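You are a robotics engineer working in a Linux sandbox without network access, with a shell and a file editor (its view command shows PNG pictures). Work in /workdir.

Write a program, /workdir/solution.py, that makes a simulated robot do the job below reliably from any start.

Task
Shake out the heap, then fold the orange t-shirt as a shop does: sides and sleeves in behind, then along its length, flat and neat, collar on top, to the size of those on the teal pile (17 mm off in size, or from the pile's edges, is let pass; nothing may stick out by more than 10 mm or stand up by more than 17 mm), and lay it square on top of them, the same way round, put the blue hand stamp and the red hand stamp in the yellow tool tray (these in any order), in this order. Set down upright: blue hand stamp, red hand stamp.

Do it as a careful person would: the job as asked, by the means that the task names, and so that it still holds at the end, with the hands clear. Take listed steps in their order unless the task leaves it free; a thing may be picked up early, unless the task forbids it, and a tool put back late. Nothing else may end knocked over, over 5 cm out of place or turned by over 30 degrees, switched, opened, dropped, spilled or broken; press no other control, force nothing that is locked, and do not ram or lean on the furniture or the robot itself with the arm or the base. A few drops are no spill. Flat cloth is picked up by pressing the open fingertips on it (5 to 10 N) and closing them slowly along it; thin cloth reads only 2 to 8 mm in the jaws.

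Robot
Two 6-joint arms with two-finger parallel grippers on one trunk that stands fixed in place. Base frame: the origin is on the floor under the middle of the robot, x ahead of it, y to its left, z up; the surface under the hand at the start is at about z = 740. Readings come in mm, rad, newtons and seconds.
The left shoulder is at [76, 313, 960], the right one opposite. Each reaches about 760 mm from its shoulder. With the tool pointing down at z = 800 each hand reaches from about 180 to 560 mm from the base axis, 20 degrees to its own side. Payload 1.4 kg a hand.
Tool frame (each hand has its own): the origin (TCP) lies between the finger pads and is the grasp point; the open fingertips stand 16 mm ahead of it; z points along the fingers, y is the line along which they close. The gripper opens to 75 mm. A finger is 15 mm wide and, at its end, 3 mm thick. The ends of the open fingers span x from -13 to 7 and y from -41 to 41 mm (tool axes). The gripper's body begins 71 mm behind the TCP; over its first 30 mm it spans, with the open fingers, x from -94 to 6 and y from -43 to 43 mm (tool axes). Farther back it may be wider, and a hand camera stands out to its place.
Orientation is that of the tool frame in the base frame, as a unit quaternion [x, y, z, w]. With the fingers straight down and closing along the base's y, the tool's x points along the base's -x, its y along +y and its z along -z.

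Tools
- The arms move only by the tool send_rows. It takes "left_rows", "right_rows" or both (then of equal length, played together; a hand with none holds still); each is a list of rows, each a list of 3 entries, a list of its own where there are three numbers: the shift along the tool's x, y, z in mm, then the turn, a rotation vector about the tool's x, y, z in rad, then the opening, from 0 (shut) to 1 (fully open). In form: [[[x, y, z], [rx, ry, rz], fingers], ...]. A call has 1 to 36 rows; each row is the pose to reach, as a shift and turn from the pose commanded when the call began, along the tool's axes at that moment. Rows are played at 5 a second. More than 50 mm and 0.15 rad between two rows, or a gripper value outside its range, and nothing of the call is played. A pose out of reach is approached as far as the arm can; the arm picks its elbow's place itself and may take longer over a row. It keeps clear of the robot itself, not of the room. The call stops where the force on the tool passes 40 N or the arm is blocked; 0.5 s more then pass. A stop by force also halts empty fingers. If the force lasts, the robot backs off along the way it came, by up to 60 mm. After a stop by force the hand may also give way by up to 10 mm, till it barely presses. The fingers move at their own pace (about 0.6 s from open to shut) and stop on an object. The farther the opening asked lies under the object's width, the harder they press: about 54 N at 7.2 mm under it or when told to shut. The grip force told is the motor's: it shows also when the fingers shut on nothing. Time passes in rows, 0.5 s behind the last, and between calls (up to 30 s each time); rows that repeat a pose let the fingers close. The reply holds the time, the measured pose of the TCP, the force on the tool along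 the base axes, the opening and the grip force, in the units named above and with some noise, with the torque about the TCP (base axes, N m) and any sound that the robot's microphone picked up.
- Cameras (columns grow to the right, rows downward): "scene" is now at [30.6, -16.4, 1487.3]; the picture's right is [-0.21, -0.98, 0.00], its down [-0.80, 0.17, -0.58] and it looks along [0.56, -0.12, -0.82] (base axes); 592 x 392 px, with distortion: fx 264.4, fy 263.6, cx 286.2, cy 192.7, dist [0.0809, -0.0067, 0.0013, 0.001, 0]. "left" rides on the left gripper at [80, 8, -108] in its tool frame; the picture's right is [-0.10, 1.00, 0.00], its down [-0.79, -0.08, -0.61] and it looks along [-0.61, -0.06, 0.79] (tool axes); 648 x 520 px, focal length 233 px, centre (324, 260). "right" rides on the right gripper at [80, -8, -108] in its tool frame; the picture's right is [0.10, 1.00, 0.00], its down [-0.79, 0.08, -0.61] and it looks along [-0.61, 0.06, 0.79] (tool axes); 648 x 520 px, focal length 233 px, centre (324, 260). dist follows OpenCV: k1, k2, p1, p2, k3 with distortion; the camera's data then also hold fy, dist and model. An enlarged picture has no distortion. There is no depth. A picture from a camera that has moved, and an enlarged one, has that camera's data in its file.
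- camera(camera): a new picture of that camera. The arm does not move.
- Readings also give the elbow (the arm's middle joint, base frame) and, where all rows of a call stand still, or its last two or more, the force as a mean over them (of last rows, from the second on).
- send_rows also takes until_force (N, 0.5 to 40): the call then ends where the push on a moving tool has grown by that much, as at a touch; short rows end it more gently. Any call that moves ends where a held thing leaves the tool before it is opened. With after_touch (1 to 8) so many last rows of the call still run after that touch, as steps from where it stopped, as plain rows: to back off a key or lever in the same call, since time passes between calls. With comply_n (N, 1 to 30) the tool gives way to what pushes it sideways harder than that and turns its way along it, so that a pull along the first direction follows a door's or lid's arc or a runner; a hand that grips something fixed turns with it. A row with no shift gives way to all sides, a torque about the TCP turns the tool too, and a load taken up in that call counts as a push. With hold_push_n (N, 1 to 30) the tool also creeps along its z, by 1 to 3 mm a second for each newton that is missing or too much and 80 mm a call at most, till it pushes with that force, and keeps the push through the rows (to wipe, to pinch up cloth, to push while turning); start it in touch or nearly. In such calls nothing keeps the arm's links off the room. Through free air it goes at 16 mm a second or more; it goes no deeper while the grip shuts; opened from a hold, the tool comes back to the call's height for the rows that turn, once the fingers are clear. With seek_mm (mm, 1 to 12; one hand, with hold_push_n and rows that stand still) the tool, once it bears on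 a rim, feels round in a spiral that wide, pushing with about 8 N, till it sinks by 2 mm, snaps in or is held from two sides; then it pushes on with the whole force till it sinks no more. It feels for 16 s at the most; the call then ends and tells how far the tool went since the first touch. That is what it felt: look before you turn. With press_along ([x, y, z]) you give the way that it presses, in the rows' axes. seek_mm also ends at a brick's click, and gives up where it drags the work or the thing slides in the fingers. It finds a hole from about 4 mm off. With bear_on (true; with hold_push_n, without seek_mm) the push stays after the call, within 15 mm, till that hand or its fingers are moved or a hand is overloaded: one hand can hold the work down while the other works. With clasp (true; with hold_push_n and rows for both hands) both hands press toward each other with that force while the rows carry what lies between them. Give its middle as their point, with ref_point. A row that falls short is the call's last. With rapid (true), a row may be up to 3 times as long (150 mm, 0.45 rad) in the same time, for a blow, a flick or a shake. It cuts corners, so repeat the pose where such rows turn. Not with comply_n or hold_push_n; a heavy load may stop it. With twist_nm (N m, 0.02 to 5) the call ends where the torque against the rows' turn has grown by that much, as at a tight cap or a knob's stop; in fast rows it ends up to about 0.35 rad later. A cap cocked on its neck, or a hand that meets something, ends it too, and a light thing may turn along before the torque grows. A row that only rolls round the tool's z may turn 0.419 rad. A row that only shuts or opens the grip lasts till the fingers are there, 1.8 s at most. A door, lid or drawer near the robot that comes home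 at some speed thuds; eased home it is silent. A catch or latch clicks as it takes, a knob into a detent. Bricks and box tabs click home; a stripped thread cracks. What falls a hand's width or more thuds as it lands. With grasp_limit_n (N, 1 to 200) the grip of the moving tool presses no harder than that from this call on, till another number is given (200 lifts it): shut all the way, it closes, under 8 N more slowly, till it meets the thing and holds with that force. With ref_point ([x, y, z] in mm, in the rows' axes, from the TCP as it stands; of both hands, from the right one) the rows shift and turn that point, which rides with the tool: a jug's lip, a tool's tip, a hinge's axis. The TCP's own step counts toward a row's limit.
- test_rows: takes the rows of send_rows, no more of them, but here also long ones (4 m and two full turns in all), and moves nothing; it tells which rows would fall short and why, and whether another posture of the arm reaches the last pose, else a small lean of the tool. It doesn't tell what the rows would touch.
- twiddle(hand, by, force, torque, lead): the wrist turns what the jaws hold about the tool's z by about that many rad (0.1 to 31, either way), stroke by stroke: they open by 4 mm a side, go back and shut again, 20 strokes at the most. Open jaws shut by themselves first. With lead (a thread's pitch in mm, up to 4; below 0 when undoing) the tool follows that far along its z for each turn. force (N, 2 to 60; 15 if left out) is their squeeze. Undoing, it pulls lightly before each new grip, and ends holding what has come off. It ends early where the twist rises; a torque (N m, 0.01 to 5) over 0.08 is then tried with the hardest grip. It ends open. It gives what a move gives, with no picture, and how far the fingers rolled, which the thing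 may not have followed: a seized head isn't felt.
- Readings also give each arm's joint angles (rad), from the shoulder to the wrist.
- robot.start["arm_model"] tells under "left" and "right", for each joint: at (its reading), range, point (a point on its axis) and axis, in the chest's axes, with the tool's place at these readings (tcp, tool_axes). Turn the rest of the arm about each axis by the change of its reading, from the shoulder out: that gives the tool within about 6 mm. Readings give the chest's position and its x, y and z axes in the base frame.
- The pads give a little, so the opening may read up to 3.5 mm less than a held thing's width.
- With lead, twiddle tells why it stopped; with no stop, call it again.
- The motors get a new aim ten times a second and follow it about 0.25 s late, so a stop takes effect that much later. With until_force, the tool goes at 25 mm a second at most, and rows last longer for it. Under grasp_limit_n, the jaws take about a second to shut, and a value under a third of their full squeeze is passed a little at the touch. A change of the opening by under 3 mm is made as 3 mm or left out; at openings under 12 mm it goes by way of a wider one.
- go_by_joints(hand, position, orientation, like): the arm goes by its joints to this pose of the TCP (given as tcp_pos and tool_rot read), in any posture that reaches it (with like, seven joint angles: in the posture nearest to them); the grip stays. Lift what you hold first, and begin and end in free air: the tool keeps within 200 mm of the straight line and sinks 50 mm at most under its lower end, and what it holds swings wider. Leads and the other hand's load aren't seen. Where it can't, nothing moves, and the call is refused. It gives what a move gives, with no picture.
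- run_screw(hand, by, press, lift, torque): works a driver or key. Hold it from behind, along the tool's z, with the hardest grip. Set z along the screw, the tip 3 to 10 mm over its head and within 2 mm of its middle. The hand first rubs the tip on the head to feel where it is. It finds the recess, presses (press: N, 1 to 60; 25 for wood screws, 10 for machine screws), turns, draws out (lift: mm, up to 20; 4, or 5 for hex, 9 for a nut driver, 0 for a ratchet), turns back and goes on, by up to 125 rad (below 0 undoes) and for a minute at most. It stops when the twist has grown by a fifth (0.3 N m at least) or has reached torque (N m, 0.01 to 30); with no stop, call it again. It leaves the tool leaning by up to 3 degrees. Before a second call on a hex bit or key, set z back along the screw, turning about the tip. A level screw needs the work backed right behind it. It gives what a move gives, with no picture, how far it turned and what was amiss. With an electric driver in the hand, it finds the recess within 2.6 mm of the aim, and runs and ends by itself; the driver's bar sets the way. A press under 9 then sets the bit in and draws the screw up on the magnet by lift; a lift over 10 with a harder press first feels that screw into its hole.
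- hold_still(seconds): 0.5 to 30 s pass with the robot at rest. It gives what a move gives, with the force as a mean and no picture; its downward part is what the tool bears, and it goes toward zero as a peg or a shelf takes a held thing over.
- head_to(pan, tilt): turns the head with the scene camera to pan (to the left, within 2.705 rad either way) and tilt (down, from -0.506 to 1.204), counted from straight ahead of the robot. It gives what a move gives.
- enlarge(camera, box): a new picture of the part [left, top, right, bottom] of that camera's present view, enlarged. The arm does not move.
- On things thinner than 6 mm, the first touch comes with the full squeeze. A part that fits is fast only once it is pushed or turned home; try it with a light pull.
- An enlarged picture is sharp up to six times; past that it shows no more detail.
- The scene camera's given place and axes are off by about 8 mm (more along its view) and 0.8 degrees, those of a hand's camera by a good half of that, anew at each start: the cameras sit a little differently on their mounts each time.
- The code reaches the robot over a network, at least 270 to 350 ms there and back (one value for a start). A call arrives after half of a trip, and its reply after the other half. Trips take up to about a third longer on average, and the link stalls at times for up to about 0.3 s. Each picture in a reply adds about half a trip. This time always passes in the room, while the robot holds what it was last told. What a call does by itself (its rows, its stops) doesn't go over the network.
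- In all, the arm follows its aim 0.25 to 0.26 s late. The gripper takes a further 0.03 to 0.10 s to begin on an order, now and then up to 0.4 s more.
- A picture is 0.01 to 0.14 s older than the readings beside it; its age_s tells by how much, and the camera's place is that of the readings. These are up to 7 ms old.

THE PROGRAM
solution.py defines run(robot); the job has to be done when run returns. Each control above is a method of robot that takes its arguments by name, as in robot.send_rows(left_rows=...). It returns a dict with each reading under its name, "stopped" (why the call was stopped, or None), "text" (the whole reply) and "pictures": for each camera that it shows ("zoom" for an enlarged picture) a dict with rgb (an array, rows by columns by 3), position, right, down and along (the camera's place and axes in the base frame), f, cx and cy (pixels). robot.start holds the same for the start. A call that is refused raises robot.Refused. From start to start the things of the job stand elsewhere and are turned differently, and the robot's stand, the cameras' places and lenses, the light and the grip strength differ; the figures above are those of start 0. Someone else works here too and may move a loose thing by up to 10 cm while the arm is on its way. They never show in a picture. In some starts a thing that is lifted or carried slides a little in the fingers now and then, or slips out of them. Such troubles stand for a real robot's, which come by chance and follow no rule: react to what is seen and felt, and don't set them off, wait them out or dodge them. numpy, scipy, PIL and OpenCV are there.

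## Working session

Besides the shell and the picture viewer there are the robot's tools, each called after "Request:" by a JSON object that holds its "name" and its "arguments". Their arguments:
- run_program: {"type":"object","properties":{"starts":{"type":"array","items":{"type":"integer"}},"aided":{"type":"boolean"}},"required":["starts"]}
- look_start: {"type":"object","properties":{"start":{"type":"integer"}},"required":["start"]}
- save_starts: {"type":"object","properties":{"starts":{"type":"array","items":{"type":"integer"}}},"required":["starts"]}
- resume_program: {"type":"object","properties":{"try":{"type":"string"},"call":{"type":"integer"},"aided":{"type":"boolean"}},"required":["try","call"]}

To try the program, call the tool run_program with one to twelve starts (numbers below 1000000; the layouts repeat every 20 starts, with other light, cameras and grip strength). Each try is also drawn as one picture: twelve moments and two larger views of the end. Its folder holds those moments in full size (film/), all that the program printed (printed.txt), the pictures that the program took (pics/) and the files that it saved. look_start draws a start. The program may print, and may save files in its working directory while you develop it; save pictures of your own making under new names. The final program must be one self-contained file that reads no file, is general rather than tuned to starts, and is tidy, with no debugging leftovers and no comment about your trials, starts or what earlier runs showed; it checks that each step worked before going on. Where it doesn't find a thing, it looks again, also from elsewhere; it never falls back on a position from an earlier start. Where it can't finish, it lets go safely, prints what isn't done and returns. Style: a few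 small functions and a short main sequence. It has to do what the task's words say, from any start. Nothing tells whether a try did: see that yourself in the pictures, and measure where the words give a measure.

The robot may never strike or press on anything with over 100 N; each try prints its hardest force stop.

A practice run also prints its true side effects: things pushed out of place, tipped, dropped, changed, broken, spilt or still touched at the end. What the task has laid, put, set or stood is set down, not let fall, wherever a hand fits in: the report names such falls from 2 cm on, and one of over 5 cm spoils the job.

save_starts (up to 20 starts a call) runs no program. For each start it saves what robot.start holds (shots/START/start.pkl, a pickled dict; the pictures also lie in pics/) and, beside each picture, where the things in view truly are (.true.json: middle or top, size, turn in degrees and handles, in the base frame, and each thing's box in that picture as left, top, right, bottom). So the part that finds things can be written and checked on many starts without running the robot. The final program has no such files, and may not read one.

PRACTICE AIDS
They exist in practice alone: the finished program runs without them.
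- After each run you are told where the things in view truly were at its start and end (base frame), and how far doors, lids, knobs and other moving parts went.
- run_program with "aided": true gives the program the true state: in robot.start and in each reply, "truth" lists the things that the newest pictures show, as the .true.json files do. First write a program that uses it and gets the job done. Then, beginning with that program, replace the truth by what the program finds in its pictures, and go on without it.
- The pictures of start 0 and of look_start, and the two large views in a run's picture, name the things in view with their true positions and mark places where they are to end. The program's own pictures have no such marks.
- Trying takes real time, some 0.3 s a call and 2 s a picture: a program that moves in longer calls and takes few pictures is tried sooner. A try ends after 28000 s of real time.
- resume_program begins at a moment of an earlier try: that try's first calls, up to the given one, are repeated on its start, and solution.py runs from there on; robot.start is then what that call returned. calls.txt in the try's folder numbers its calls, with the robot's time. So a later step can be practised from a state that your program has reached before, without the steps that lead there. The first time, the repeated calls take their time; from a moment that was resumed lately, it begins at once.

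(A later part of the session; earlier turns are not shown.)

Request:
{"name": "run_program", "arguments": {"starts": [80,82,83,84,86,87,89,90,92,95,96,99], "aided": true}}

```text
start 80: the program ran to its end; ended at 404 s after 173 calls; force stops 0; side effects: te shirt is still touched; picture: runs/063_start80/film.png
truly, at the start (base frame, mm): orange t-shirt middle [316.0, -252.0, 772.0], its own corners (two of the hem, then the upper outer ends) [[320.0, -331.0, 741.0], [311.0, -259.0, 741.0], [414.0, -203.0, 741.0], [239.0, -307.0, 741.0]], the middle of its top edge [338.0, -168.0, 745.0], 20% lying open; blue hand stamp middle [534.0, 236.0, 771.0], turned -99.0 degrees; tray top [601.0, 341.0, 753.0], turned -99.0 degrees; red hand stamp middle [623.0, 223.0, 771.0], turned -99.0 degrees; folded teal t-shirt middle [311.0, 330.0, 780.0], turned -91.0 degrees; folded teal t-shirt middle [305.0, 336.0, 759.0], turned -93.0 degrees; shirt pile ware board middle [308.0, 333.0, 744.0], turned -92.0 degrees
truly, at the end (base frame, mm): orange t-shirt middle [363.0, -44.0, 746.0], its own corners (two of the hem, then the upper outer ends) [[555.0, 106.0, 745.0], [576.0, -190.0, 750.0], [303.0, -280.0, 750.0], [215.0, 161.0, 752.0]], the middle of its top edge [337.0, -30.0, 746.0], 72% lying open; blue hand stamp middle [534.0, 236.0, 771.0], turned -99.0 degrees; tray top [601.0, 341.0, 753.0], turned -99.0 degrees; red hand stamp middle [623.0, 223.0, 771.0], turned -99.0 degrees; class ware board middle [596.0, 308.0, 744.0], turned -99.0 degrees; yellow tool tray middle [601.0, 341.0, 764.0], turned -99.0 degrees; folded teal t-shirt middle [311.0, 330.0, 780.0], turned -91.0 degrees; shirt pile ware board middle [308.0, 333.0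, 744.0], turned -92.0 degrees; folded teal t-shirt middle [305.0, 336.0, 759.0], turned -93.0 degrees

start 82: the program ran to its end; ended at 403 s after 161 calls; force stops 0; side effects: te shirt is still touched; picture: runs/063_start82/film.png
truly, at the start (base frame, mm): orange t-shirt middle [316.0, -252.0, 772.0], its own corners (two of the hem, then the upper outer ends) [[320.0, -331.0, 741.0], [311.0, -259.0, 741.0], [414.0, -203.0, 741.0], [239.0, -307.0, 741.0]], the middle of its top edge [338.0, -168.0, 745.0], 20% lying open; blue hand stamp middle [523.0, 226.0, 771.0], turned -94.0 degrees; tray top [580.0, 335.0, 753.0], turned -94.0 degrees; red hand stamp middle [613.0, 220.0, 771.0], turned -94.0 degrees; folded teal t-shirt middle [323.0, 344.0, 780.0], turned -95.0 degrees; folded teal t-shirt middle [317.0, 351.0, 759.0], turned -97.0 degrees; shirt pile ware board middle [320.0, 348.0, 744.0], turned -96.0 degrees
truly, at the end (base frame, mm): orange t-shirt middle [350.0, -54.0, 756.0], its own corners (two of the hem, then the upper outer ends) [[403.0, 39.0, 744.0], [414.0, -122.0, 750.0], [427.0, -140.0, 741.0], [420.0, 13.0, 741.0]], the middle of its top edge [472.0, -39.0, 742.0], 35% lying open; blue hand stamp middle [523.0, 226.0, 771.0], turned -94.0 degrees; tray top [580.0, 335.0, 753.0], turned -94.0 degrees; red hand stamp middle [613.0, 220.0, 771.0], turned -94.0 degrees; class ware board middle [578.0, 302.0, 744.0], turned -94.0 degrees; yellow tool tray middle [580.0, 335.0, 764.0], turned -94.0 degrees; folded teal t-shirt middle [323.0, 344.0, 780.0], turned -95.0 degrees; shirt pile ware board middle [320.0, 348.0, 744.0], turned -96.0 degrees; folded teal t-shirt middle [317.0, 351.0, 759.0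], turned -97.0 degrees

start 83: the program ran to its end; ended at 403 s after 158 calls; force stops 0; side effects: none; picture: runs/063_start83/film.png
truly, at the start (base frame, mm): orange t-shirt middle [316.0, -252.0, 772.0], its own corners (two of the hem, then the upper outer ends) [[320.0, -331.0, 741.0], [311.0, -259.0, 741.0], [414.0, -203.0, 741.0], [239.0, -307.0, 741.0]], the middle of its top edge [338.0, -168.0, 745.0], 20% lying open; blue hand stamp middle [531.0, 246.0, 771.0], turned -89.0 degrees; tray top [580.0, 360.0, 753.0], turned -89.0 degrees; red hand stamp middle [621.0, 247.0, 771.0], turned -89.0 degrees; folded teal t-shirt middle [325.0, 346.0, 780.0], turned -94.0 degrees; folded teal t-shirt middle [320.0, 352.0, 759.0], turned -97.0 degrees; shirt pile ware board middle [323.0, 349.0, 744.0], turned -95.0 degrees; class ware board middle [580.0, 327.0, 744.0], turned -89.0 degrees; yellow tool tray middle [580.0, 360.0, 764.0], turned -89.0 degrees
truly, at the end (base frame, mm): orange t-shirt middle [307.0, 345.0, 804.0], its own corners (two of the hem, then the upper outer ends) [[373.0, 356.0, 801.0], [353.0, 354.0, 799.0], [365.0, 354.0, 801.0], [346.0, 301.0, 808.0]], the middle of its top edge [400.0, 353.0, 792.0], 27% lying open; blue hand stamp middle [531.0, 246.0, 771.0], turned -89.0 degrees; tray top [580.0, 360.0, 753.0], turned -89.0 degrees; red hand stamp middle [621.0, 247.0, 771.0], turned -89.0 degrees; folded teal t-shirt middle [325.0, 344.0, 780.0], turned -94.0 degrees; folded teal t-shirt middle [319.0, 351.0, 759.0], turned -97.0 degrees; shirt pile ware board middle [323.0, 349.0, 744.0], turned -95.0 degrees; yellow tool tray middle [580.0, 360.0, 764.0], turned -89.0 degrees; class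 ware board middle [580.0, 327.0, 744.0], turned -89.0 degrees

start 84: the program ran to its end; ended at 404 s after 155 calls; force stops 0; side effects: none; picture: runs/063_start84/film.png
truly, at the start (base frame, mm): orange t-shirt middle [316.0, -252.0, 772.0], its own corners (two of the hem, then the upper outer ends) [[320.0, -331.0, 741.0], [311.0, -259.0, 741.0], [414.0, -203.0, 741.0], [239.0, -307.0, 741.0]], the middle of its top edge [338.0, -168.0, 745.0], 20% lying open; blue hand stamp middle [533.0, 258.0, 771.0], turned -105.0 degrees; tray top [610.0, 355.0, 753.0], turned -105.0 degrees; red hand stamp middle [620.0, 235.0, 771.0], turned -105.0 degrees; folded teal t-shirt middle [316.0, 239.0, 780.0], turned -86.0 degrees; folded teal t-shirt middle [310.0, 244.0, 759.0], turned -89.0 degrees; shirt pile ware board middle [313.0, 242.0, 744.0], turned -87.0 degrees
truly, at the end (base frame, mm): orange t-shirt middle [306.0, 229.0, 804.0], its own corners (two of the hem, then the upper outer ends) [[356.0, 246.0, 803.0], [349.0, 236.0, 802.0], [378.0, 154.0, 796.0], [344.0, 195.0, 810.0]], the middle of its top edge [422.0, 241.0, 792.0], 29% lying open; blue hand stamp middle [533.0, 258.0, 771.0], turned -105.0 degrees; tray top [610.0, 355.0, 753.0], turned -105.0 degrees; red hand stamp middle [620.0, 235.0, 771.0], turned -105.0 degrees; folded teal t-shirt middle [317.0, 239.0, 780.0], turned -86.0 degrees; folded teal t-shirt middle [310.0, 244.0, 759.0], turned -89.0 degrees; shirt pile ware board middle [313.0, 242.0, 744.0], turned -87.0 degrees; yellow tool tray middle [610.0, 355.0, 764.0], turned -105.0 degrees; class ware board middle [602.0, 323.0, 744.0], turned -105.0 degrees

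start 86: the program ran to its end; ended at 402 s after 164 calls; force stops 0; side effects: te shirt is still touched; picture: runs/063_start86/film.png
truly, at the start (base frame, mm): orange t-shirt middle [316.0, -252.0, 772.0], its own corners (two of the hem, then the upper outer ends) [[320.0, -331.0, 741.0], [311.0, -259.0, 741.0], [414.0, -203.0, 741.0], [239.0, -307.0, 741.0]], the middle of its top edge [338.0, -168.0, 745.0], 20% lying open; blue hand stamp middle [531.0, 224.0, 771.0], turned -95.0 degrees; tray top [590.0, 333.0, 753.0], turned -95.0 degrees; red hand stamp middle [621.0, 217.0, 771.0], turned -95.0 degrees; folded teal t-shirt middle [323.0, 333.0, 780.0], turned -83.0 degrees; folded teal t-shirt middle [316.0, 338.0, 759.0], turned -86.0 degrees; shirt pile ware board middle [320.0, 336.0, 744.0], turned -84.0 degrees; yellow tool tray middle [590.0, 333.0, 764.0], turned -95.0 degrees
truly, at the end (base frame, mm): orange t-shirt middle [443.0, -81.0, 750.0], its own corners (two of the hem, then the upper outer ends) [[674.0, -26.0, 748.0], [647.0, -205.0, 742.0], [339.0, -77.0, 748.0], [388.0, -39.0, 753.0]], the middle of its top edge [257.0, -83.0, 742.0], 54% lying open; blue hand stamp middle [531.0, 224.0, 771.0], turned -95.0 degrees; tray top [590.0, 333.0, 753.0], turned -95.0 degrees; red hand stamp middle [621.0, 217.0, 771.0], turned -95.0 degrees; folded teal t-shirt middle [323.0, 333.0, 780.0], turned -83.0 degrees; folded teal t-shirt middle [316.0, 338.0, 759.0], turned -86.0 degrees; shirt pile ware board middle [320.0, 336.0, 744.0], turned -84.0 degrees; yellow tool tray middle [590.0, 333.0, 764.0], turned -95.0 degrees; class ware board middle [588.0, 300.0, 744.0], turned -95.0 degrees

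start 87: the program ran to its end; ended at 390 s after 155 calls; force stops 0; side effects: none; picture: runs/063_start87/film.png
truly, at the start (base frame, mm): orange t-shirt middle [316.0, -252.0, 772.0], its own corners (two of the hem, then the upper outer ends) [[320.0, -331.0, 741.0], [311.0, -259.0, 741.0], [414.0, -203.0, 741.0], [239.0, -307.0, 741.0]], the middle of its top edge [338.0, -168.0, 745.0], 20% lying open; blue hand stamp middle [531.0, 243.0, 771.0], turned -94.0 degrees; tray top [589.0, 352.0, 753.0], turned -94.0 degrees; red hand stamp middle [621.0, 237.0, 771.0], turned -94.0 degrees; folded teal t-shirt middle [321.0, 343.0, 780.0], turned -88.0 degrees; folded teal t-shirt middle [315.0, 348.0, 759.0], turned -91.0 degrees; shirt pile ware board middle [318.0, 346.0, 744.0], turned -89.0 degrees; yellow tool tray middle [589.0, 352.0, 764.0], turned -94.0 degrees
truly, at the end (base frame, mm): orange t-shirt middle [308.0, 337.0, 802.0], its own corners (two of the hem, then the upper outer ends) [[358.0, 363.0, 798.0], [349.0, 343.0, 799.0], [366.0, 369.0, 798.0], [347.0, 302.0, 808.0]], the middle of its top edge [424.0, 346.0, 792.0], 29% lying open; blue hand stamp middle [531.0, 243.0, 771.0], turned -94.0 degrees; tray top [589.0, 352.0, 753.0], turned -94.0 degrees; red hand stamp middle [621.0, 237.0, 771.0], turned -94.0 degrees; folded teal t-shirt middle [315.0, 348.0, 759.0], turned -91.0 degrees; shirt pile ware board middle [318.0, 346.0, 744.0], turned -89.0 degrees; yellow tool tray middle [589.0, 352.0, 764.0], turned -94.0 degrees; class ware board middle [586.0, 320.0, 744.0], turned -94.0 degrees

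start 89: the program ran to its end; ended at 345 s after 140 calls; force stops 0; side effects: none; picture: runs/063_start89/film.png
truly, at the start (base frame, mm): orange t-shirt middle [334.0, -258.0, 772.0], its own corners (two of the hem, then the upper outer ends) [[330.0, -179.0, 741.0], [338.0, -251.0, 741.0], [236.0, -307.0, 741.0], [411.0, -203.0, 741.0]], the middle of its top edge [312.0, -342.0, 745.0], 21% lying open; blue hand stamp middle [523.0, 226.0, 771.0], turned -86.0 degrees; tray top [564.0, 343.0, 753.0], turned -86.0 degrees; red hand stamp middle [612.0, 233.0, 771.0], turned -86.0 degrees; folded teal t-shirt middle [313.0, 332.0, 780.0], turned -86.0 degrees; folded teal t-shirt middle [307.0, 337.0, 759.0], turned -89.0 degrees; shirt pile ware board middle [310.0, 335.0, 744.0], turned -87.0 degrees; yellow tool tray middle [564.0, 343.0, 764.0], turned -86.0 degrees; class ware board middle [566.0, 310.0, 744.0], turned -86.0 degrees
truly, at the end (base frame, mm): orange t-shirt middle [306.0, 330.0, 802.0], its own corners (two of the hem, then the upper outer ends) [[374.0, 367.0, 799.0], [371.0, 327.0, 796.0], [360.0, 293.0, 801.0], [335.0, 290.0, 809.0]], the middle of its top edge [416.0, 341.0, 792.0], 28% lying open; blue hand stamp middle [523.0, 226.0, 771.0], turned -86.0 degrees; tray top [564.0, 343.0, 753.0], turned -86.0 degrees; red hand stamp middle [612.0, 233.0, 771.0], turned -86.0 degrees; folded teal t-shirt middle [314.0, 331.0, 780.0], turned -86.0 degrees; folded teal t-shirt middle [307.0, 336.0, 759.0], turned -89.0 degrees; shirt pile ware board middle [310.0, 335.0, 744.0], turned -87.0 degrees; yellow tool tray middle [564.0, 343.0, 764.0], turned -86.0 degrees; class ware board middle [566.0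, 310.0, 744.0], turned -86.0 degrees

start 90: the program ran to its end; ended at 394 s after 162 calls; force stops 0; side effects: none; picture: runs/063_start90/film.png
truly, at the start (base frame, mm): orange t-shirt middle [316.0, -252.0, 772.0], its own corners (two of the hem, then the upper outer ends) [[320.0, -331.0, 741.0], [311.0, -259.0, 741.0], [414.0, -203.0, 741.0], [239.0, -307.0, 741.0]], the middle of its top edge [338.0, -168.0, 745.0], 20% lying open; blue hand stamp middle [528.0, 260.0, 771.0], turned -112.0 degrees; tray top [617.0, 346.0, 753.0], turned -112.0 degrees; red hand stamp middle [611.0, 226.0, 771.0], turned -112.0 degrees; folded teal t-shirt middle [329.0, 329.0, 780.0], turned -90.0 degrees; folded teal t-shirt middle [323.0, 335.0, 759.0], turned -92.0 degrees; shirt pile ware board middle [327.0, 332.0, 744.0], turned -91.0 degrees
truly, at the end (base frame, mm): orange t-shirt middle [314.0, 326.0, 803.0], its own corners (two of the hem, then the upper outer ends) [[368.0, 335.0, 799.0], [358.0, 306.0, 802.0], [354.0, 370.0, 801.0], [362.0, 286.0, 813.0]], the middle of its top edge [426.0, 338.0, 792.0], 28% lying open; blue hand stamp middle [528.0, 260.0, 771.0], turned -112.0 degrees; tray top [617.0, 346.0, 753.0], turned -112.0 degrees; red hand stamp middle [611.0, 226.0, 771.0], turned -112.0 degrees; folded teal t-shirt middle [330.0, 328.0, 780.0], turned -90.0 degrees; folded teal t-shirt middle [323.0, 334.0, 759.0], turned -93.0 degrees; shirt pile ware board middle [327.0, 332.0, 744.0], turned -91.0 degrees; yellow tool tray middle [617.0, 346.0, 764.0], turned -112.0 degrees; class ware board middle [604.0, 315.0, 744.0], turned -112.0 degrees

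start 92: the program ran to its end; ended at 321 s after 132 calls; force stops 0; side effects: none; picture: runs/063_start92/film.png
truly, at the start (base frame, mm): orange t-shirt middle [334.0, -258.0, 772.0], its own corners (two of the hem, then the upper outer ends) [[330.0, -179.0, 741.0], [338.0, -251.0, 741.0], [236.0, -307.0, 741.0], [411.0, -203.0, 741.0]], the middle of its top edge [312.0, -342.0, 745.0], 21% lying open; blue hand stamp middle [522.0, 243.0, 771.0], turned -96.0 degrees; tray top [583.0, 351.0, 753.0], turned -96.0 degrees; red hand stamp middle [611.0, 234.0, 771.0], turned -96.0 degrees; folded teal t-shirt middle [324.0, 328.0, 780.0], turned -92.0 degrees; folded teal t-shirt middle [318.0, 334.0, 759.0], turned -94.0 degrees; shirt pile ware board middle [321.0, 331.0, 744.0], turned -93.0 degrees; yellow tool tray middle [583.0, 351.0, 764.0], turned -96.0 degrees; class ware board middle [580.0, 318.0, 744.0], turned -96.0 degrees
truly, at the end (base frame, mm): orange t-shirt middle [316.0, 328.0, 803.0], its own corners (two of the hem, then the upper outer ends) [[379.0, 335.0, 800.0], [373.0, 313.0, 802.0], [377.0, 291.0, 801.0], [350.0, 354.0, 802.0]], the middle of its top edge [428.0, 343.0, 792.0], 29% lying open; blue hand stamp middle [522.0, 243.0, 771.0], turned -96.0 degrees; tray top [583.0, 351.0, 753.0], turned -96.0 degrees; red hand stamp middle [611.0, 234.0, 771.0], turned -96.0 degrees; folded teal t-shirt middle [324.0, 327.0, 780.0], turned -92.0 degrees; folded teal t-shirt middle [318.0, 333.0, 759.0], turned -94.0 degrees; shirt pile ware board middle [321.0, 331.0, 744.0], turned -93.0 degrees; yellow tool tray middle [583.0, 351.0, 764.0], turned -96.0 degrees; class ware board middle [580.0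, 318.0, 744.0], turned -96.0 degrees

start 95: the program ran to its end; ended at 365 s after 147 calls; force stops 0; side effects: none; picture: runs/063_start95/film.png
truly, at the start (base frame, mm): orange t-shirt middle [334.0, -258.0, 772.0], its own corners (two of the hem, then the upper outer ends) [[330.0, -179.0, 741.0], [339.0, -251.0, 741.0], [236.0, -307.0, 741.0], [411.0, -203.0, 741.0]], the middle of its top edge [312.0, -342.0, 745.0], 21% lying open; blue hand stamp middle [531.0, 266.0, 771.0], turned -112.0 degrees; tray top [621.0, 352.0, 753.0], turned -112.0 degrees; red hand stamp middle [614.0, 232.0, 771.0], turned -112.0 degrees; folded teal t-shirt middle [328.0, 289.0, 780.0], turned -88.0 degrees; folded teal t-shirt middle [322.0, 295.0, 759.0], turned -91.0 degrees; shirt pile ware board middle [325.0, 292.0, 744.0], turned -89.0 degrees
truly, at the end (base frame, mm): orange t-shirt middle [306.0, 283.0, 803.0], its own corners (two of the hem, then the upper outer ends) [[340.0, 281.0, 798.0], [349.0, 278.0, 803.0], [370.0, 266.0, 795.0], [346.0, 229.0, 817.0]], the middle of its top edge [414.0, 297.0, 792.0], 27% lying open; blue hand stamp middle [531.0, 266.0, 771.0], turned -112.0 degrees; tray top [621.0, 352.0, 753.0], turned -112.0 degrees; red hand stamp middle [614.0, 232.0, 771.0], turned -112.0 degrees; folded teal t-shirt middle [328.0, 289.0, 780.0], turned -88.0 degrees; folded teal t-shirt middle [322.0, 294.0, 759.0], turned -91.0 degrees; shirt pile ware board middle [325.0, 292.0, 744.0], turned -89.0 degrees; yellow tool tray middle [621.0, 352.0, 764.0], turned -112.0 degrees; class ware board middle [608.0, 321.0, 744.0], turned -112.0 degrees

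start 96: the program ran to its end; ended at 403 s after 153 calls; force stops 0; side effects: none; picture: runs/063_start96/film.png
truly, at the start (base frame, mm): orange t-shirt middle [316.0, -252.0, 772.0], its own corners (two of the hem, then the upper outer ends) [[320.0, -331.0, 741.0], [311.0, -259.0, 741.0], [414.0, -203.0, 741.0], [239.0, -307.0, 741.0]], the middle of its top edge [338.0, -168.0, 745.0], 20% lying open; blue hand stamp middle [525.0, 250.0, 771.0], turned -90.0 degrees; tray top [575.0, 363.0, 753.0], turned -90.0 degrees; red hand stamp middle [615.0, 250.0, 771.0], turned -90.0 degrees; folded teal t-shirt middle [319.0, 312.0, 780.0], turned -94.0 degrees; folded teal t-shirt middle [314.0, 318.0, 759.0], turned -97.0 degrees; shirt pile ware board middle [317.0, 315.0, 744.0], turned -95.0 degrees; class ware board middle [575.0, 330.0, 744.0], turned -90.0 degrees; yellow tool tray middle [575.0, 363.0, 764.0], turned -90.0 degrees
truly, at the end (base frame, mm): orange t-shirt middle [377.0, -21.0, 760.0], its own corners (two of the hem, then the upper outer ends) [[418.0, 20.0, 767.0], [344.0, -155.0, 741.0], [370.0, -169.0, 747.0], [387.0, 6.0, 774.0]], the middle of its top edge [458.0, 2.0, 748.0], 26% lying open; blue hand stamp middle [525.0, 250.0, 771.0], turned -90.0 degrees; tray top [575.0, 363.0, 753.0], turned -90.0 degrees; red hand stamp middle [615.0, 250.0, 771.0], turned -90.0 degrees; folded teal t-shirt middle [316.0, 310.0, 780.0], turned -94.0 degrees; folded teal t-shirt middle [313.0, 317.0, 759.0], turned -97.0 degrees; shirt pile ware board middle [317.0, 315.0, 744.0], turned -95.0 degrees; yellow tool tray middle [575.0, 363.0, 764.0], turned -90.0 degrees; class ware board middle [575.0, 330.0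, 744.0], turned -90.0 degrees

start 99: the program ran to its end; ended at 401 s after 173 calls; force stops 0; side effects: te shirt is still touched; picture: runs/063_start99/film.png
truly, at the start (base frame, mm): orange t-shirt middle [334.0, -258.0, 772.0], its own corners (two of the hem, then the upper outer ends) [[330.0, -179.0, 741.0], [338.0, -251.0, 741.0], [236.0, -307.0, 741.0], [411.0, -203.0, 741.0]], the middle of its top edge [312.0, -342.0, 745.0], 21% lying open; blue hand stamp middle [532.0, 223.0, 771.0], turned -95.0 degrees; tray top [591.0, 332.0, 753.0], turned -95.0 degrees; red hand stamp middle [622.0, 216.0, 771.0], turned -95.0 degrees; folded teal t-shirt middle [319.0, 343.0, 780.0], turned -96.0 degrees; folded teal t-shirt middle [313.0, 349.0, 759.0], turned -99.0 degrees; shirt pile ware board middle [316.0, 346.0, 744.0], turned -98.0 degrees
truly, at the end (base frame, mm): orange t-shirt middle [357.0, -50.0, 745.0], its own corners (two of the hem, then the upper outer ends) [[562.0, -213.0, 742.0], [556.0, 110.0, 743.0], [263.0, 185.0, 743.0], [271.0, -290.0, 751.0]], the middle of its top edge [349.0, -47.0, 746.0], 74% lying open; blue hand stamp middle [532.0, 223.0, 771.0], turned -95.0 degrees; tray top [591.0, 332.0, 753.0], turned -95.0 degrees; red hand stamp middle [622.0, 216.0, 771.0], turned -95.0 degrees; class ware board middle [588.0, 299.0, 744.0], turned -95.0 degrees; yellow tool tray middle [591.0, 332.0, 764.0], turned -95.0 degrees; folded teal t-shirt middle [319.0, 343.0, 780.0], turned -96.0 degrees; shirt pile ware board middle [316.0, 346.0, 744.0], turned -98.0 degrees; folded teal t-shirt middle [313.0, 349.0, 759.0], turned -99.0 degrees
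```

```bash
cd /workdir && python3 tmp/ev2.py 063 | cut -c1-330; for d in runs/063_start*; do echo $d; grep -A2 -m1 -E "^ +strip" $d/log.txt | tail -2 | tr -d '.' | cut -c1-100;  grep -E "raised hem|^ +grip|^ +final" $d/log.txt | cut -c1-90;  grep -E "square" $d/log.txt | tail -1; done
```

```text
t80 {'nostamps': 1} 0 l2.9 r2.4 H1.00 H1.00 l1.9 r2.4 FLAT@51/108s(323 449 198 -210 144690 3924) l3.6 r3.4 l2.6 r6.7 H0.81 r2.2 H0.86 l2.6 H0.89 r2.4 H0.83 l2.2 H0.76 r2.2 H1.00 H1.00 l1.9 TB TimeoutError: cap
t82 {'nostamps': 1} 2 l2.2 r1.8 H1.00 l3.3 r3.5 H1.00 H1.00 l1.8 r2.0 FLAT@74/168s(315 442 190 -250 143914 0) FLAT@78/179s(317 445 190 -253 146110 0) l1.5 l2.6 r0.0 r2.2 r3.1 STRIP@115 l6.8 r4.4 PACK@134 
    !!338s@134 Starting the shirt again: the shirt is not folded neatly to the pile's size
     l3.3 r6.6 H0.00 TB TimeoutError: cap
t83 {'nostamps': 1} 3 l1.8 r1.8 H1.00 l3.1 r4.2 H1.00 H1.00 l0.0 l2.4 r2.4 FLAT@77/171s(320 442 229 -232 143487 0) l3.1 l2.8 r2.4 r3.1 STRIP@110 l6.6 r3.5 PACK@129 l8.0 r6.3 LAND:@141 LAND:@145 LAND:@147 LAND:@149 LAND:@151 TB TimeoutError: cap
t84 {'nostamps': 1} 4 l2.0 r2.0 H1.00 l2.0 r5.4 H1.00 H1.00 l2.0 r3.4 FLAT@70/164s(315 448 224 -190 141558 0) FLAT@74/175s(315 449 231 -201 143685 0) l2.0 l2.7 r2.7 r2.4 STRIP@109 l5.8 r4.1 PACK@126 l7.5 r8.8 LAND:@138 LAND:@142 LAND:@144 LAND:@146 LAND:@148 TB TimeoutError: cap
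t86 {'nostamps': 1} 6 l1.8 r2.3 H1.00 l2.6 r4.4 H1.00 H1.00 l2.1 r2.3 FLAT@72/160s(321 452 198 -250 148722 0) l2.1 l3.4 r2.3 r2.6 STRIP@106 
    !!254s@106 Starting the shirt again: the sides of the shirt are not folded in to the pile's
     l4.7 r3.4 H0.00 l0.0 l0.0 
    !!327s@139 Mishap in pinch: the left hand did not get hold of the cloth
     l0.0 l0.0 
    !!364s@151 Mishap in pinch: the left hand did not get hold of the cloth
     l0.0 l0.0 
    !!396s@163 Mishap in pinch: the left hand did not get hold of the cloth
     TB TB TimeoutError: cap
t87 {'nostamps': 1} 7 l2.9 r2.1 H1.00 l3.1 r3.4 H1.00 H1.00 l1.8 r2.3 FLAT@70/166s(317 441 236 -246 148419 0) l1.8 l2.6 r2.1 r2.6 STRIP@104 l6.8 r7.8 PACK@123 l6.0 r7.8 LAND:@135 LAND:@139 LAND:@141 LAND:@143 LAND:@145 FINAL@153
t89 {'nostamps': 1} 9 l1.8 r2.4 H1.00 H1.00 l2.1 r2.1 FLAT@53/109s(322 453 243 -220 149755 0) l1.8 l2.1 r1.8 r2.4 STRIP@86 l6.3 r6.3 PACK@105 l7.5 r3.6 r6.0 LAND:@120 LAND:@124 LAND:@126 LAND:@128 LAND:@130 FINAL@138
t90 {'nostamps': 1} 10 l2.3 r2.3 H1.00 l2.5 r3.5 H1.00 H1.00 l0.0 l2.3 r2.5 FLAT@75/165s(324 454 231 -249 151281 0) l2.1 l3.2 r2.1 r2.5 STRIP@109 l4.1 r6.2 PACK@130 l7.1 r6.4 LAND:@142 LAND:@146 LAND:@148 LAND:@150 LAND:@152 FINAL@160
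t92 {'nostamps': 1} 12 l1.6 r2.5 H1.00 H1.00 l2.2 r2.2 FLAT@48/96s(323 445 207 -247 147015 0) l1.9 l3.4 r1.9 r2.2 STRIP@83 l6.8 r4.3 PACK@104 l7.8 r7.4 LAND:@116 LAND:@118 LAND:@120 LAND:@122 FINAL@130
t95 {'nostamps': 1} 15 l0.0 l1.4 r2.2 H1.00 H1.00 l3.2 r2.6 FLAT@59/128s(325 461 241 -248 154764 0) l2.7 l2.6 r2.2 r2.9 STRIP@92 l4.2 r4.5 PACK@109 l7.7 r8.2 LAND:@121 LAND:@125 LAND:@129 LAND:@131 LAND:@133 LAND:@135 LAND:@137 FINAL@145
t96 {'nostamps': 1} 16 l2.2 r2.1 H1.00 l2.8 r2.8 H1.00 H1.00 l2.2 r2.3 FLAT@72/167s(320 441 239 -248 147433 0) l2.0 l2.4 r2.2 r2.3 STRIP@105 l6.6 r6.0 PACK@122 l8.2 r7.8 LAND:@134 LAND:@138 OOR@142(r robot's body 12.0) OOR@143(r robot's body 24.0) 
    !!368s@143 Starting the shirt again: a place is out of the arm's reach
     l7.4 TB TB TimeoutError: cap
t99 {'nostamps': 1} 19 l2.2 r2.4 H1.00 H1.00 l1.9 r2.2 FLAT@51/108s(321 435 206 -250 146198 0) l2.2 l3.0 r2.4 r2.7 STRIP@86 
    !!198s@86 Starting the shirt again: the sides of the shirt are not folded in to the pile's
     l3.5 r3.2 H0.56 r3.0 H0.91 r2.4 H0.85 l2.4 H0.76 r3.0 H1.00 H1.00 TB TimeoutError: cap
runs/063_start80
runs/063_start82
 [[-94 -91 -89 -83 -84 -84 -85 -86 -87 -87 -86 -86 -86 -84 -83 -80 -77 -75]
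 [ 88  88  89  89  88  88  85  87  86  86  87  87  84  85  82  82  81  81]]
      raised hem 263.24 sides [-80.1  72.5]
runs/063_start83
 [[-85 -85 -87 -86 -86 -84 -84 -83 -82 -83 -81 -82 -83 -82 -82 -80 -78 -77]
 [ 85  84  84  81  84  84  84  84  84  84  82  83  81  80  79  77  76  76]]
      raised hem 263.50 sides [-57.5  95.5]
      grip 83.02 hem at [ 61.7  71.5  60.4 -81.5] size 231.30 171.64
      square [[17, 64], [21, -88], [226, -86], [229, 89]] neck [ 42. -15.] z 807.00 top 829.00
runs/063_start84
 [[-92 -93 -93 -92 -91 -91 -91 -92 -91 -91 -89 -88 -87 -86 -85 -84 -82 -78]
 [ 96  94  92  91  91  91  90  91  92  91  90  89  88  86  84  82  79  77]]
      raised hem 272.96 sides [-83.8  68.6]
      grip 80.75 hem at [ 56.6  79.9  60.9 -72.4] size 232.78 176.10
      square [[223, 98], [21, 100], [31, -90], [224, -89]] neck [14.  6.] z 807.00 top 835.00
runs/063_start86
 [[-93 -93 -90 -86 -80 -77 -76 -79 -79 -81 -81 -82 -83 -82 -83 -83 -81 -82]
 [ 86  86  85  85  84  84  83  82  82  81  81  80  82  81  81  81  80  79]]
runs/063_start87
 [[-89 -87 -89 -90 -90 -89 -88 -88 -87 -86 -84 -83 -82 -81 -81 -81 -80 -79]
 [ 93  93  91  91  88  86  87  85  85  85  84  84  82  82  83  83  83  83]]
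      raised hem 269.16 sides [-85.1  76. ]
      grip 85.52 hem at [ 61.7  76.4  65.3 -84.6] size 233.53 178.80
      final [2.9 4.9 0.6 3.4] [[  7.   6.   4.  10.  14.  15.  16.  15.  11.   5.  14.]
      square [[231, 90], [26, 97], [15, -87], [231, -86]] neck [11.  1.] z 802.00 top 820.00
runs/063_start89
 [[-98 -96 -94 -92 -88 -88 -88 -89 -89 -88 -88 -88 -87 -86 -85 -85 -84 -84]
 [ 94  95  95  94  93  92  90  88  87  86  87  86  86  88  89  89  88  87]]
      raised hem 271.23 sides [-104.9   66.7]
      grip 72.60 hem at [ 41.5  77.6  59.7 -93. ] size 230.84 180.24
      final [-1.1 -0.5 -3.6 -8.5] [[ 10.   0.   2.  11.  14.   9.   8.   8.   5.   8.   9.
      square [[225, 86], [10, 87], [20, -92], [224, -93]] neck [12. -3.] z 802.00 top 821.00
runs/063_start90
 [[-99 -97 -93 -88 -88 -86 -87 -86 -85 -85 -84 -84 -82 -82 -80 -79 -78 -77]
 [ 88  87  87  87  88  87  87  86  86  85  84  83  82  79  78  74  77  76]]
      raised hem 264.42 sides [-69.8  83.7]
      grip 85.20 hem at [ 62.2  79.3  64.2 -74.2] size 236.21 172.78
      final [ 3.6 -0.7  1.7 -7.2] [[ 13.   7.  16.  18.  21.  21.  19.   7.   6.   9.  13.
      square [[230, 90], [14, 77], [23, -101], [230, -84]] neck [ 18. -10.] z 803.00 top 821.00
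runs/063_start92
 [[-92 -93 -92 -87 -89 -88 -87 -87 -88 -87 -85 -84 -83 -82 -80 -78 -76 -74]
 [ 92  93  92  91  90  88  87  86  86  84  85  85  83  83  79  78  77  75]]
      raised hem 260.49 sides [-89.7  63. ]
      grip 70.18 hem at [ 46.9  79.8  49.4 -73. ] size 224.35 175.91
      final [-1.   0.5 -5.8 -8.4] [[ 10.   5.  10.  10.  14.  14.   9.   1.   1.   5.   8.
      square [[216, 92], [10, 78], [10, -93], [227, -83]] neck [ 11. -20.] z 803.00 top 821.00
runs/063_start95
 [[-93 -93 -93 -91 -87 -81 -83 -85 -86 -87 -86 -84 -83 -81 -80 -77 -76 -73]
 [ 92  93  91  90  88  87  85  86  86  86  85  84  83  81  77  78  76  75]]
      raised hem 258.67 sides [-82.2  64.9]
      grip 87.47 hem at [ 63.1  75.6  67.8 -71.4] size 240.45 174.66
      final [ 8.9  3.2  5.7 -1.5] [[ 17.  12.  11.  17.  34.  32.  28.  23.  14.  16.  21.
      square [[237, 86], [28, 99], [15, -71], [233, -90]] neck [28. -5.] z 803.00 top 824.00
runs/063_start96
 [[-91 -92 -93 -93 -94 -93 -93 -92 -91 -90 -89 -88 -87 -86 -86 -85 -84 -84]
 [ 97  94  92  92  91  92  91  92  92  90  90  89  88  87  85  81  79  77]]
      raised hem 266.58 sides [-83.   75.9]
      grip 78.92 hem at [ 55.2  82.4  58.7 -76.6] size 231.20 176.55
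      square [[231, 91], [35, 61], [57, -97], [239, -85]] neck [ 46. -15.] z 823.00 top 871.00
runs/063_start99
 [[-85 -85 -86 -86 -85 -83 -83 -83 -83 -82 -82 -82 -82 -80 -80 -78 -79 -78]
 [ 80  89  88  86  85  84  83  82  82  82  82  82  80  81  80  78  78  77]]
```

```bash
cd /workdir && python3 tmp/k10.py 063 over pack final
```

```text
(no output)
```

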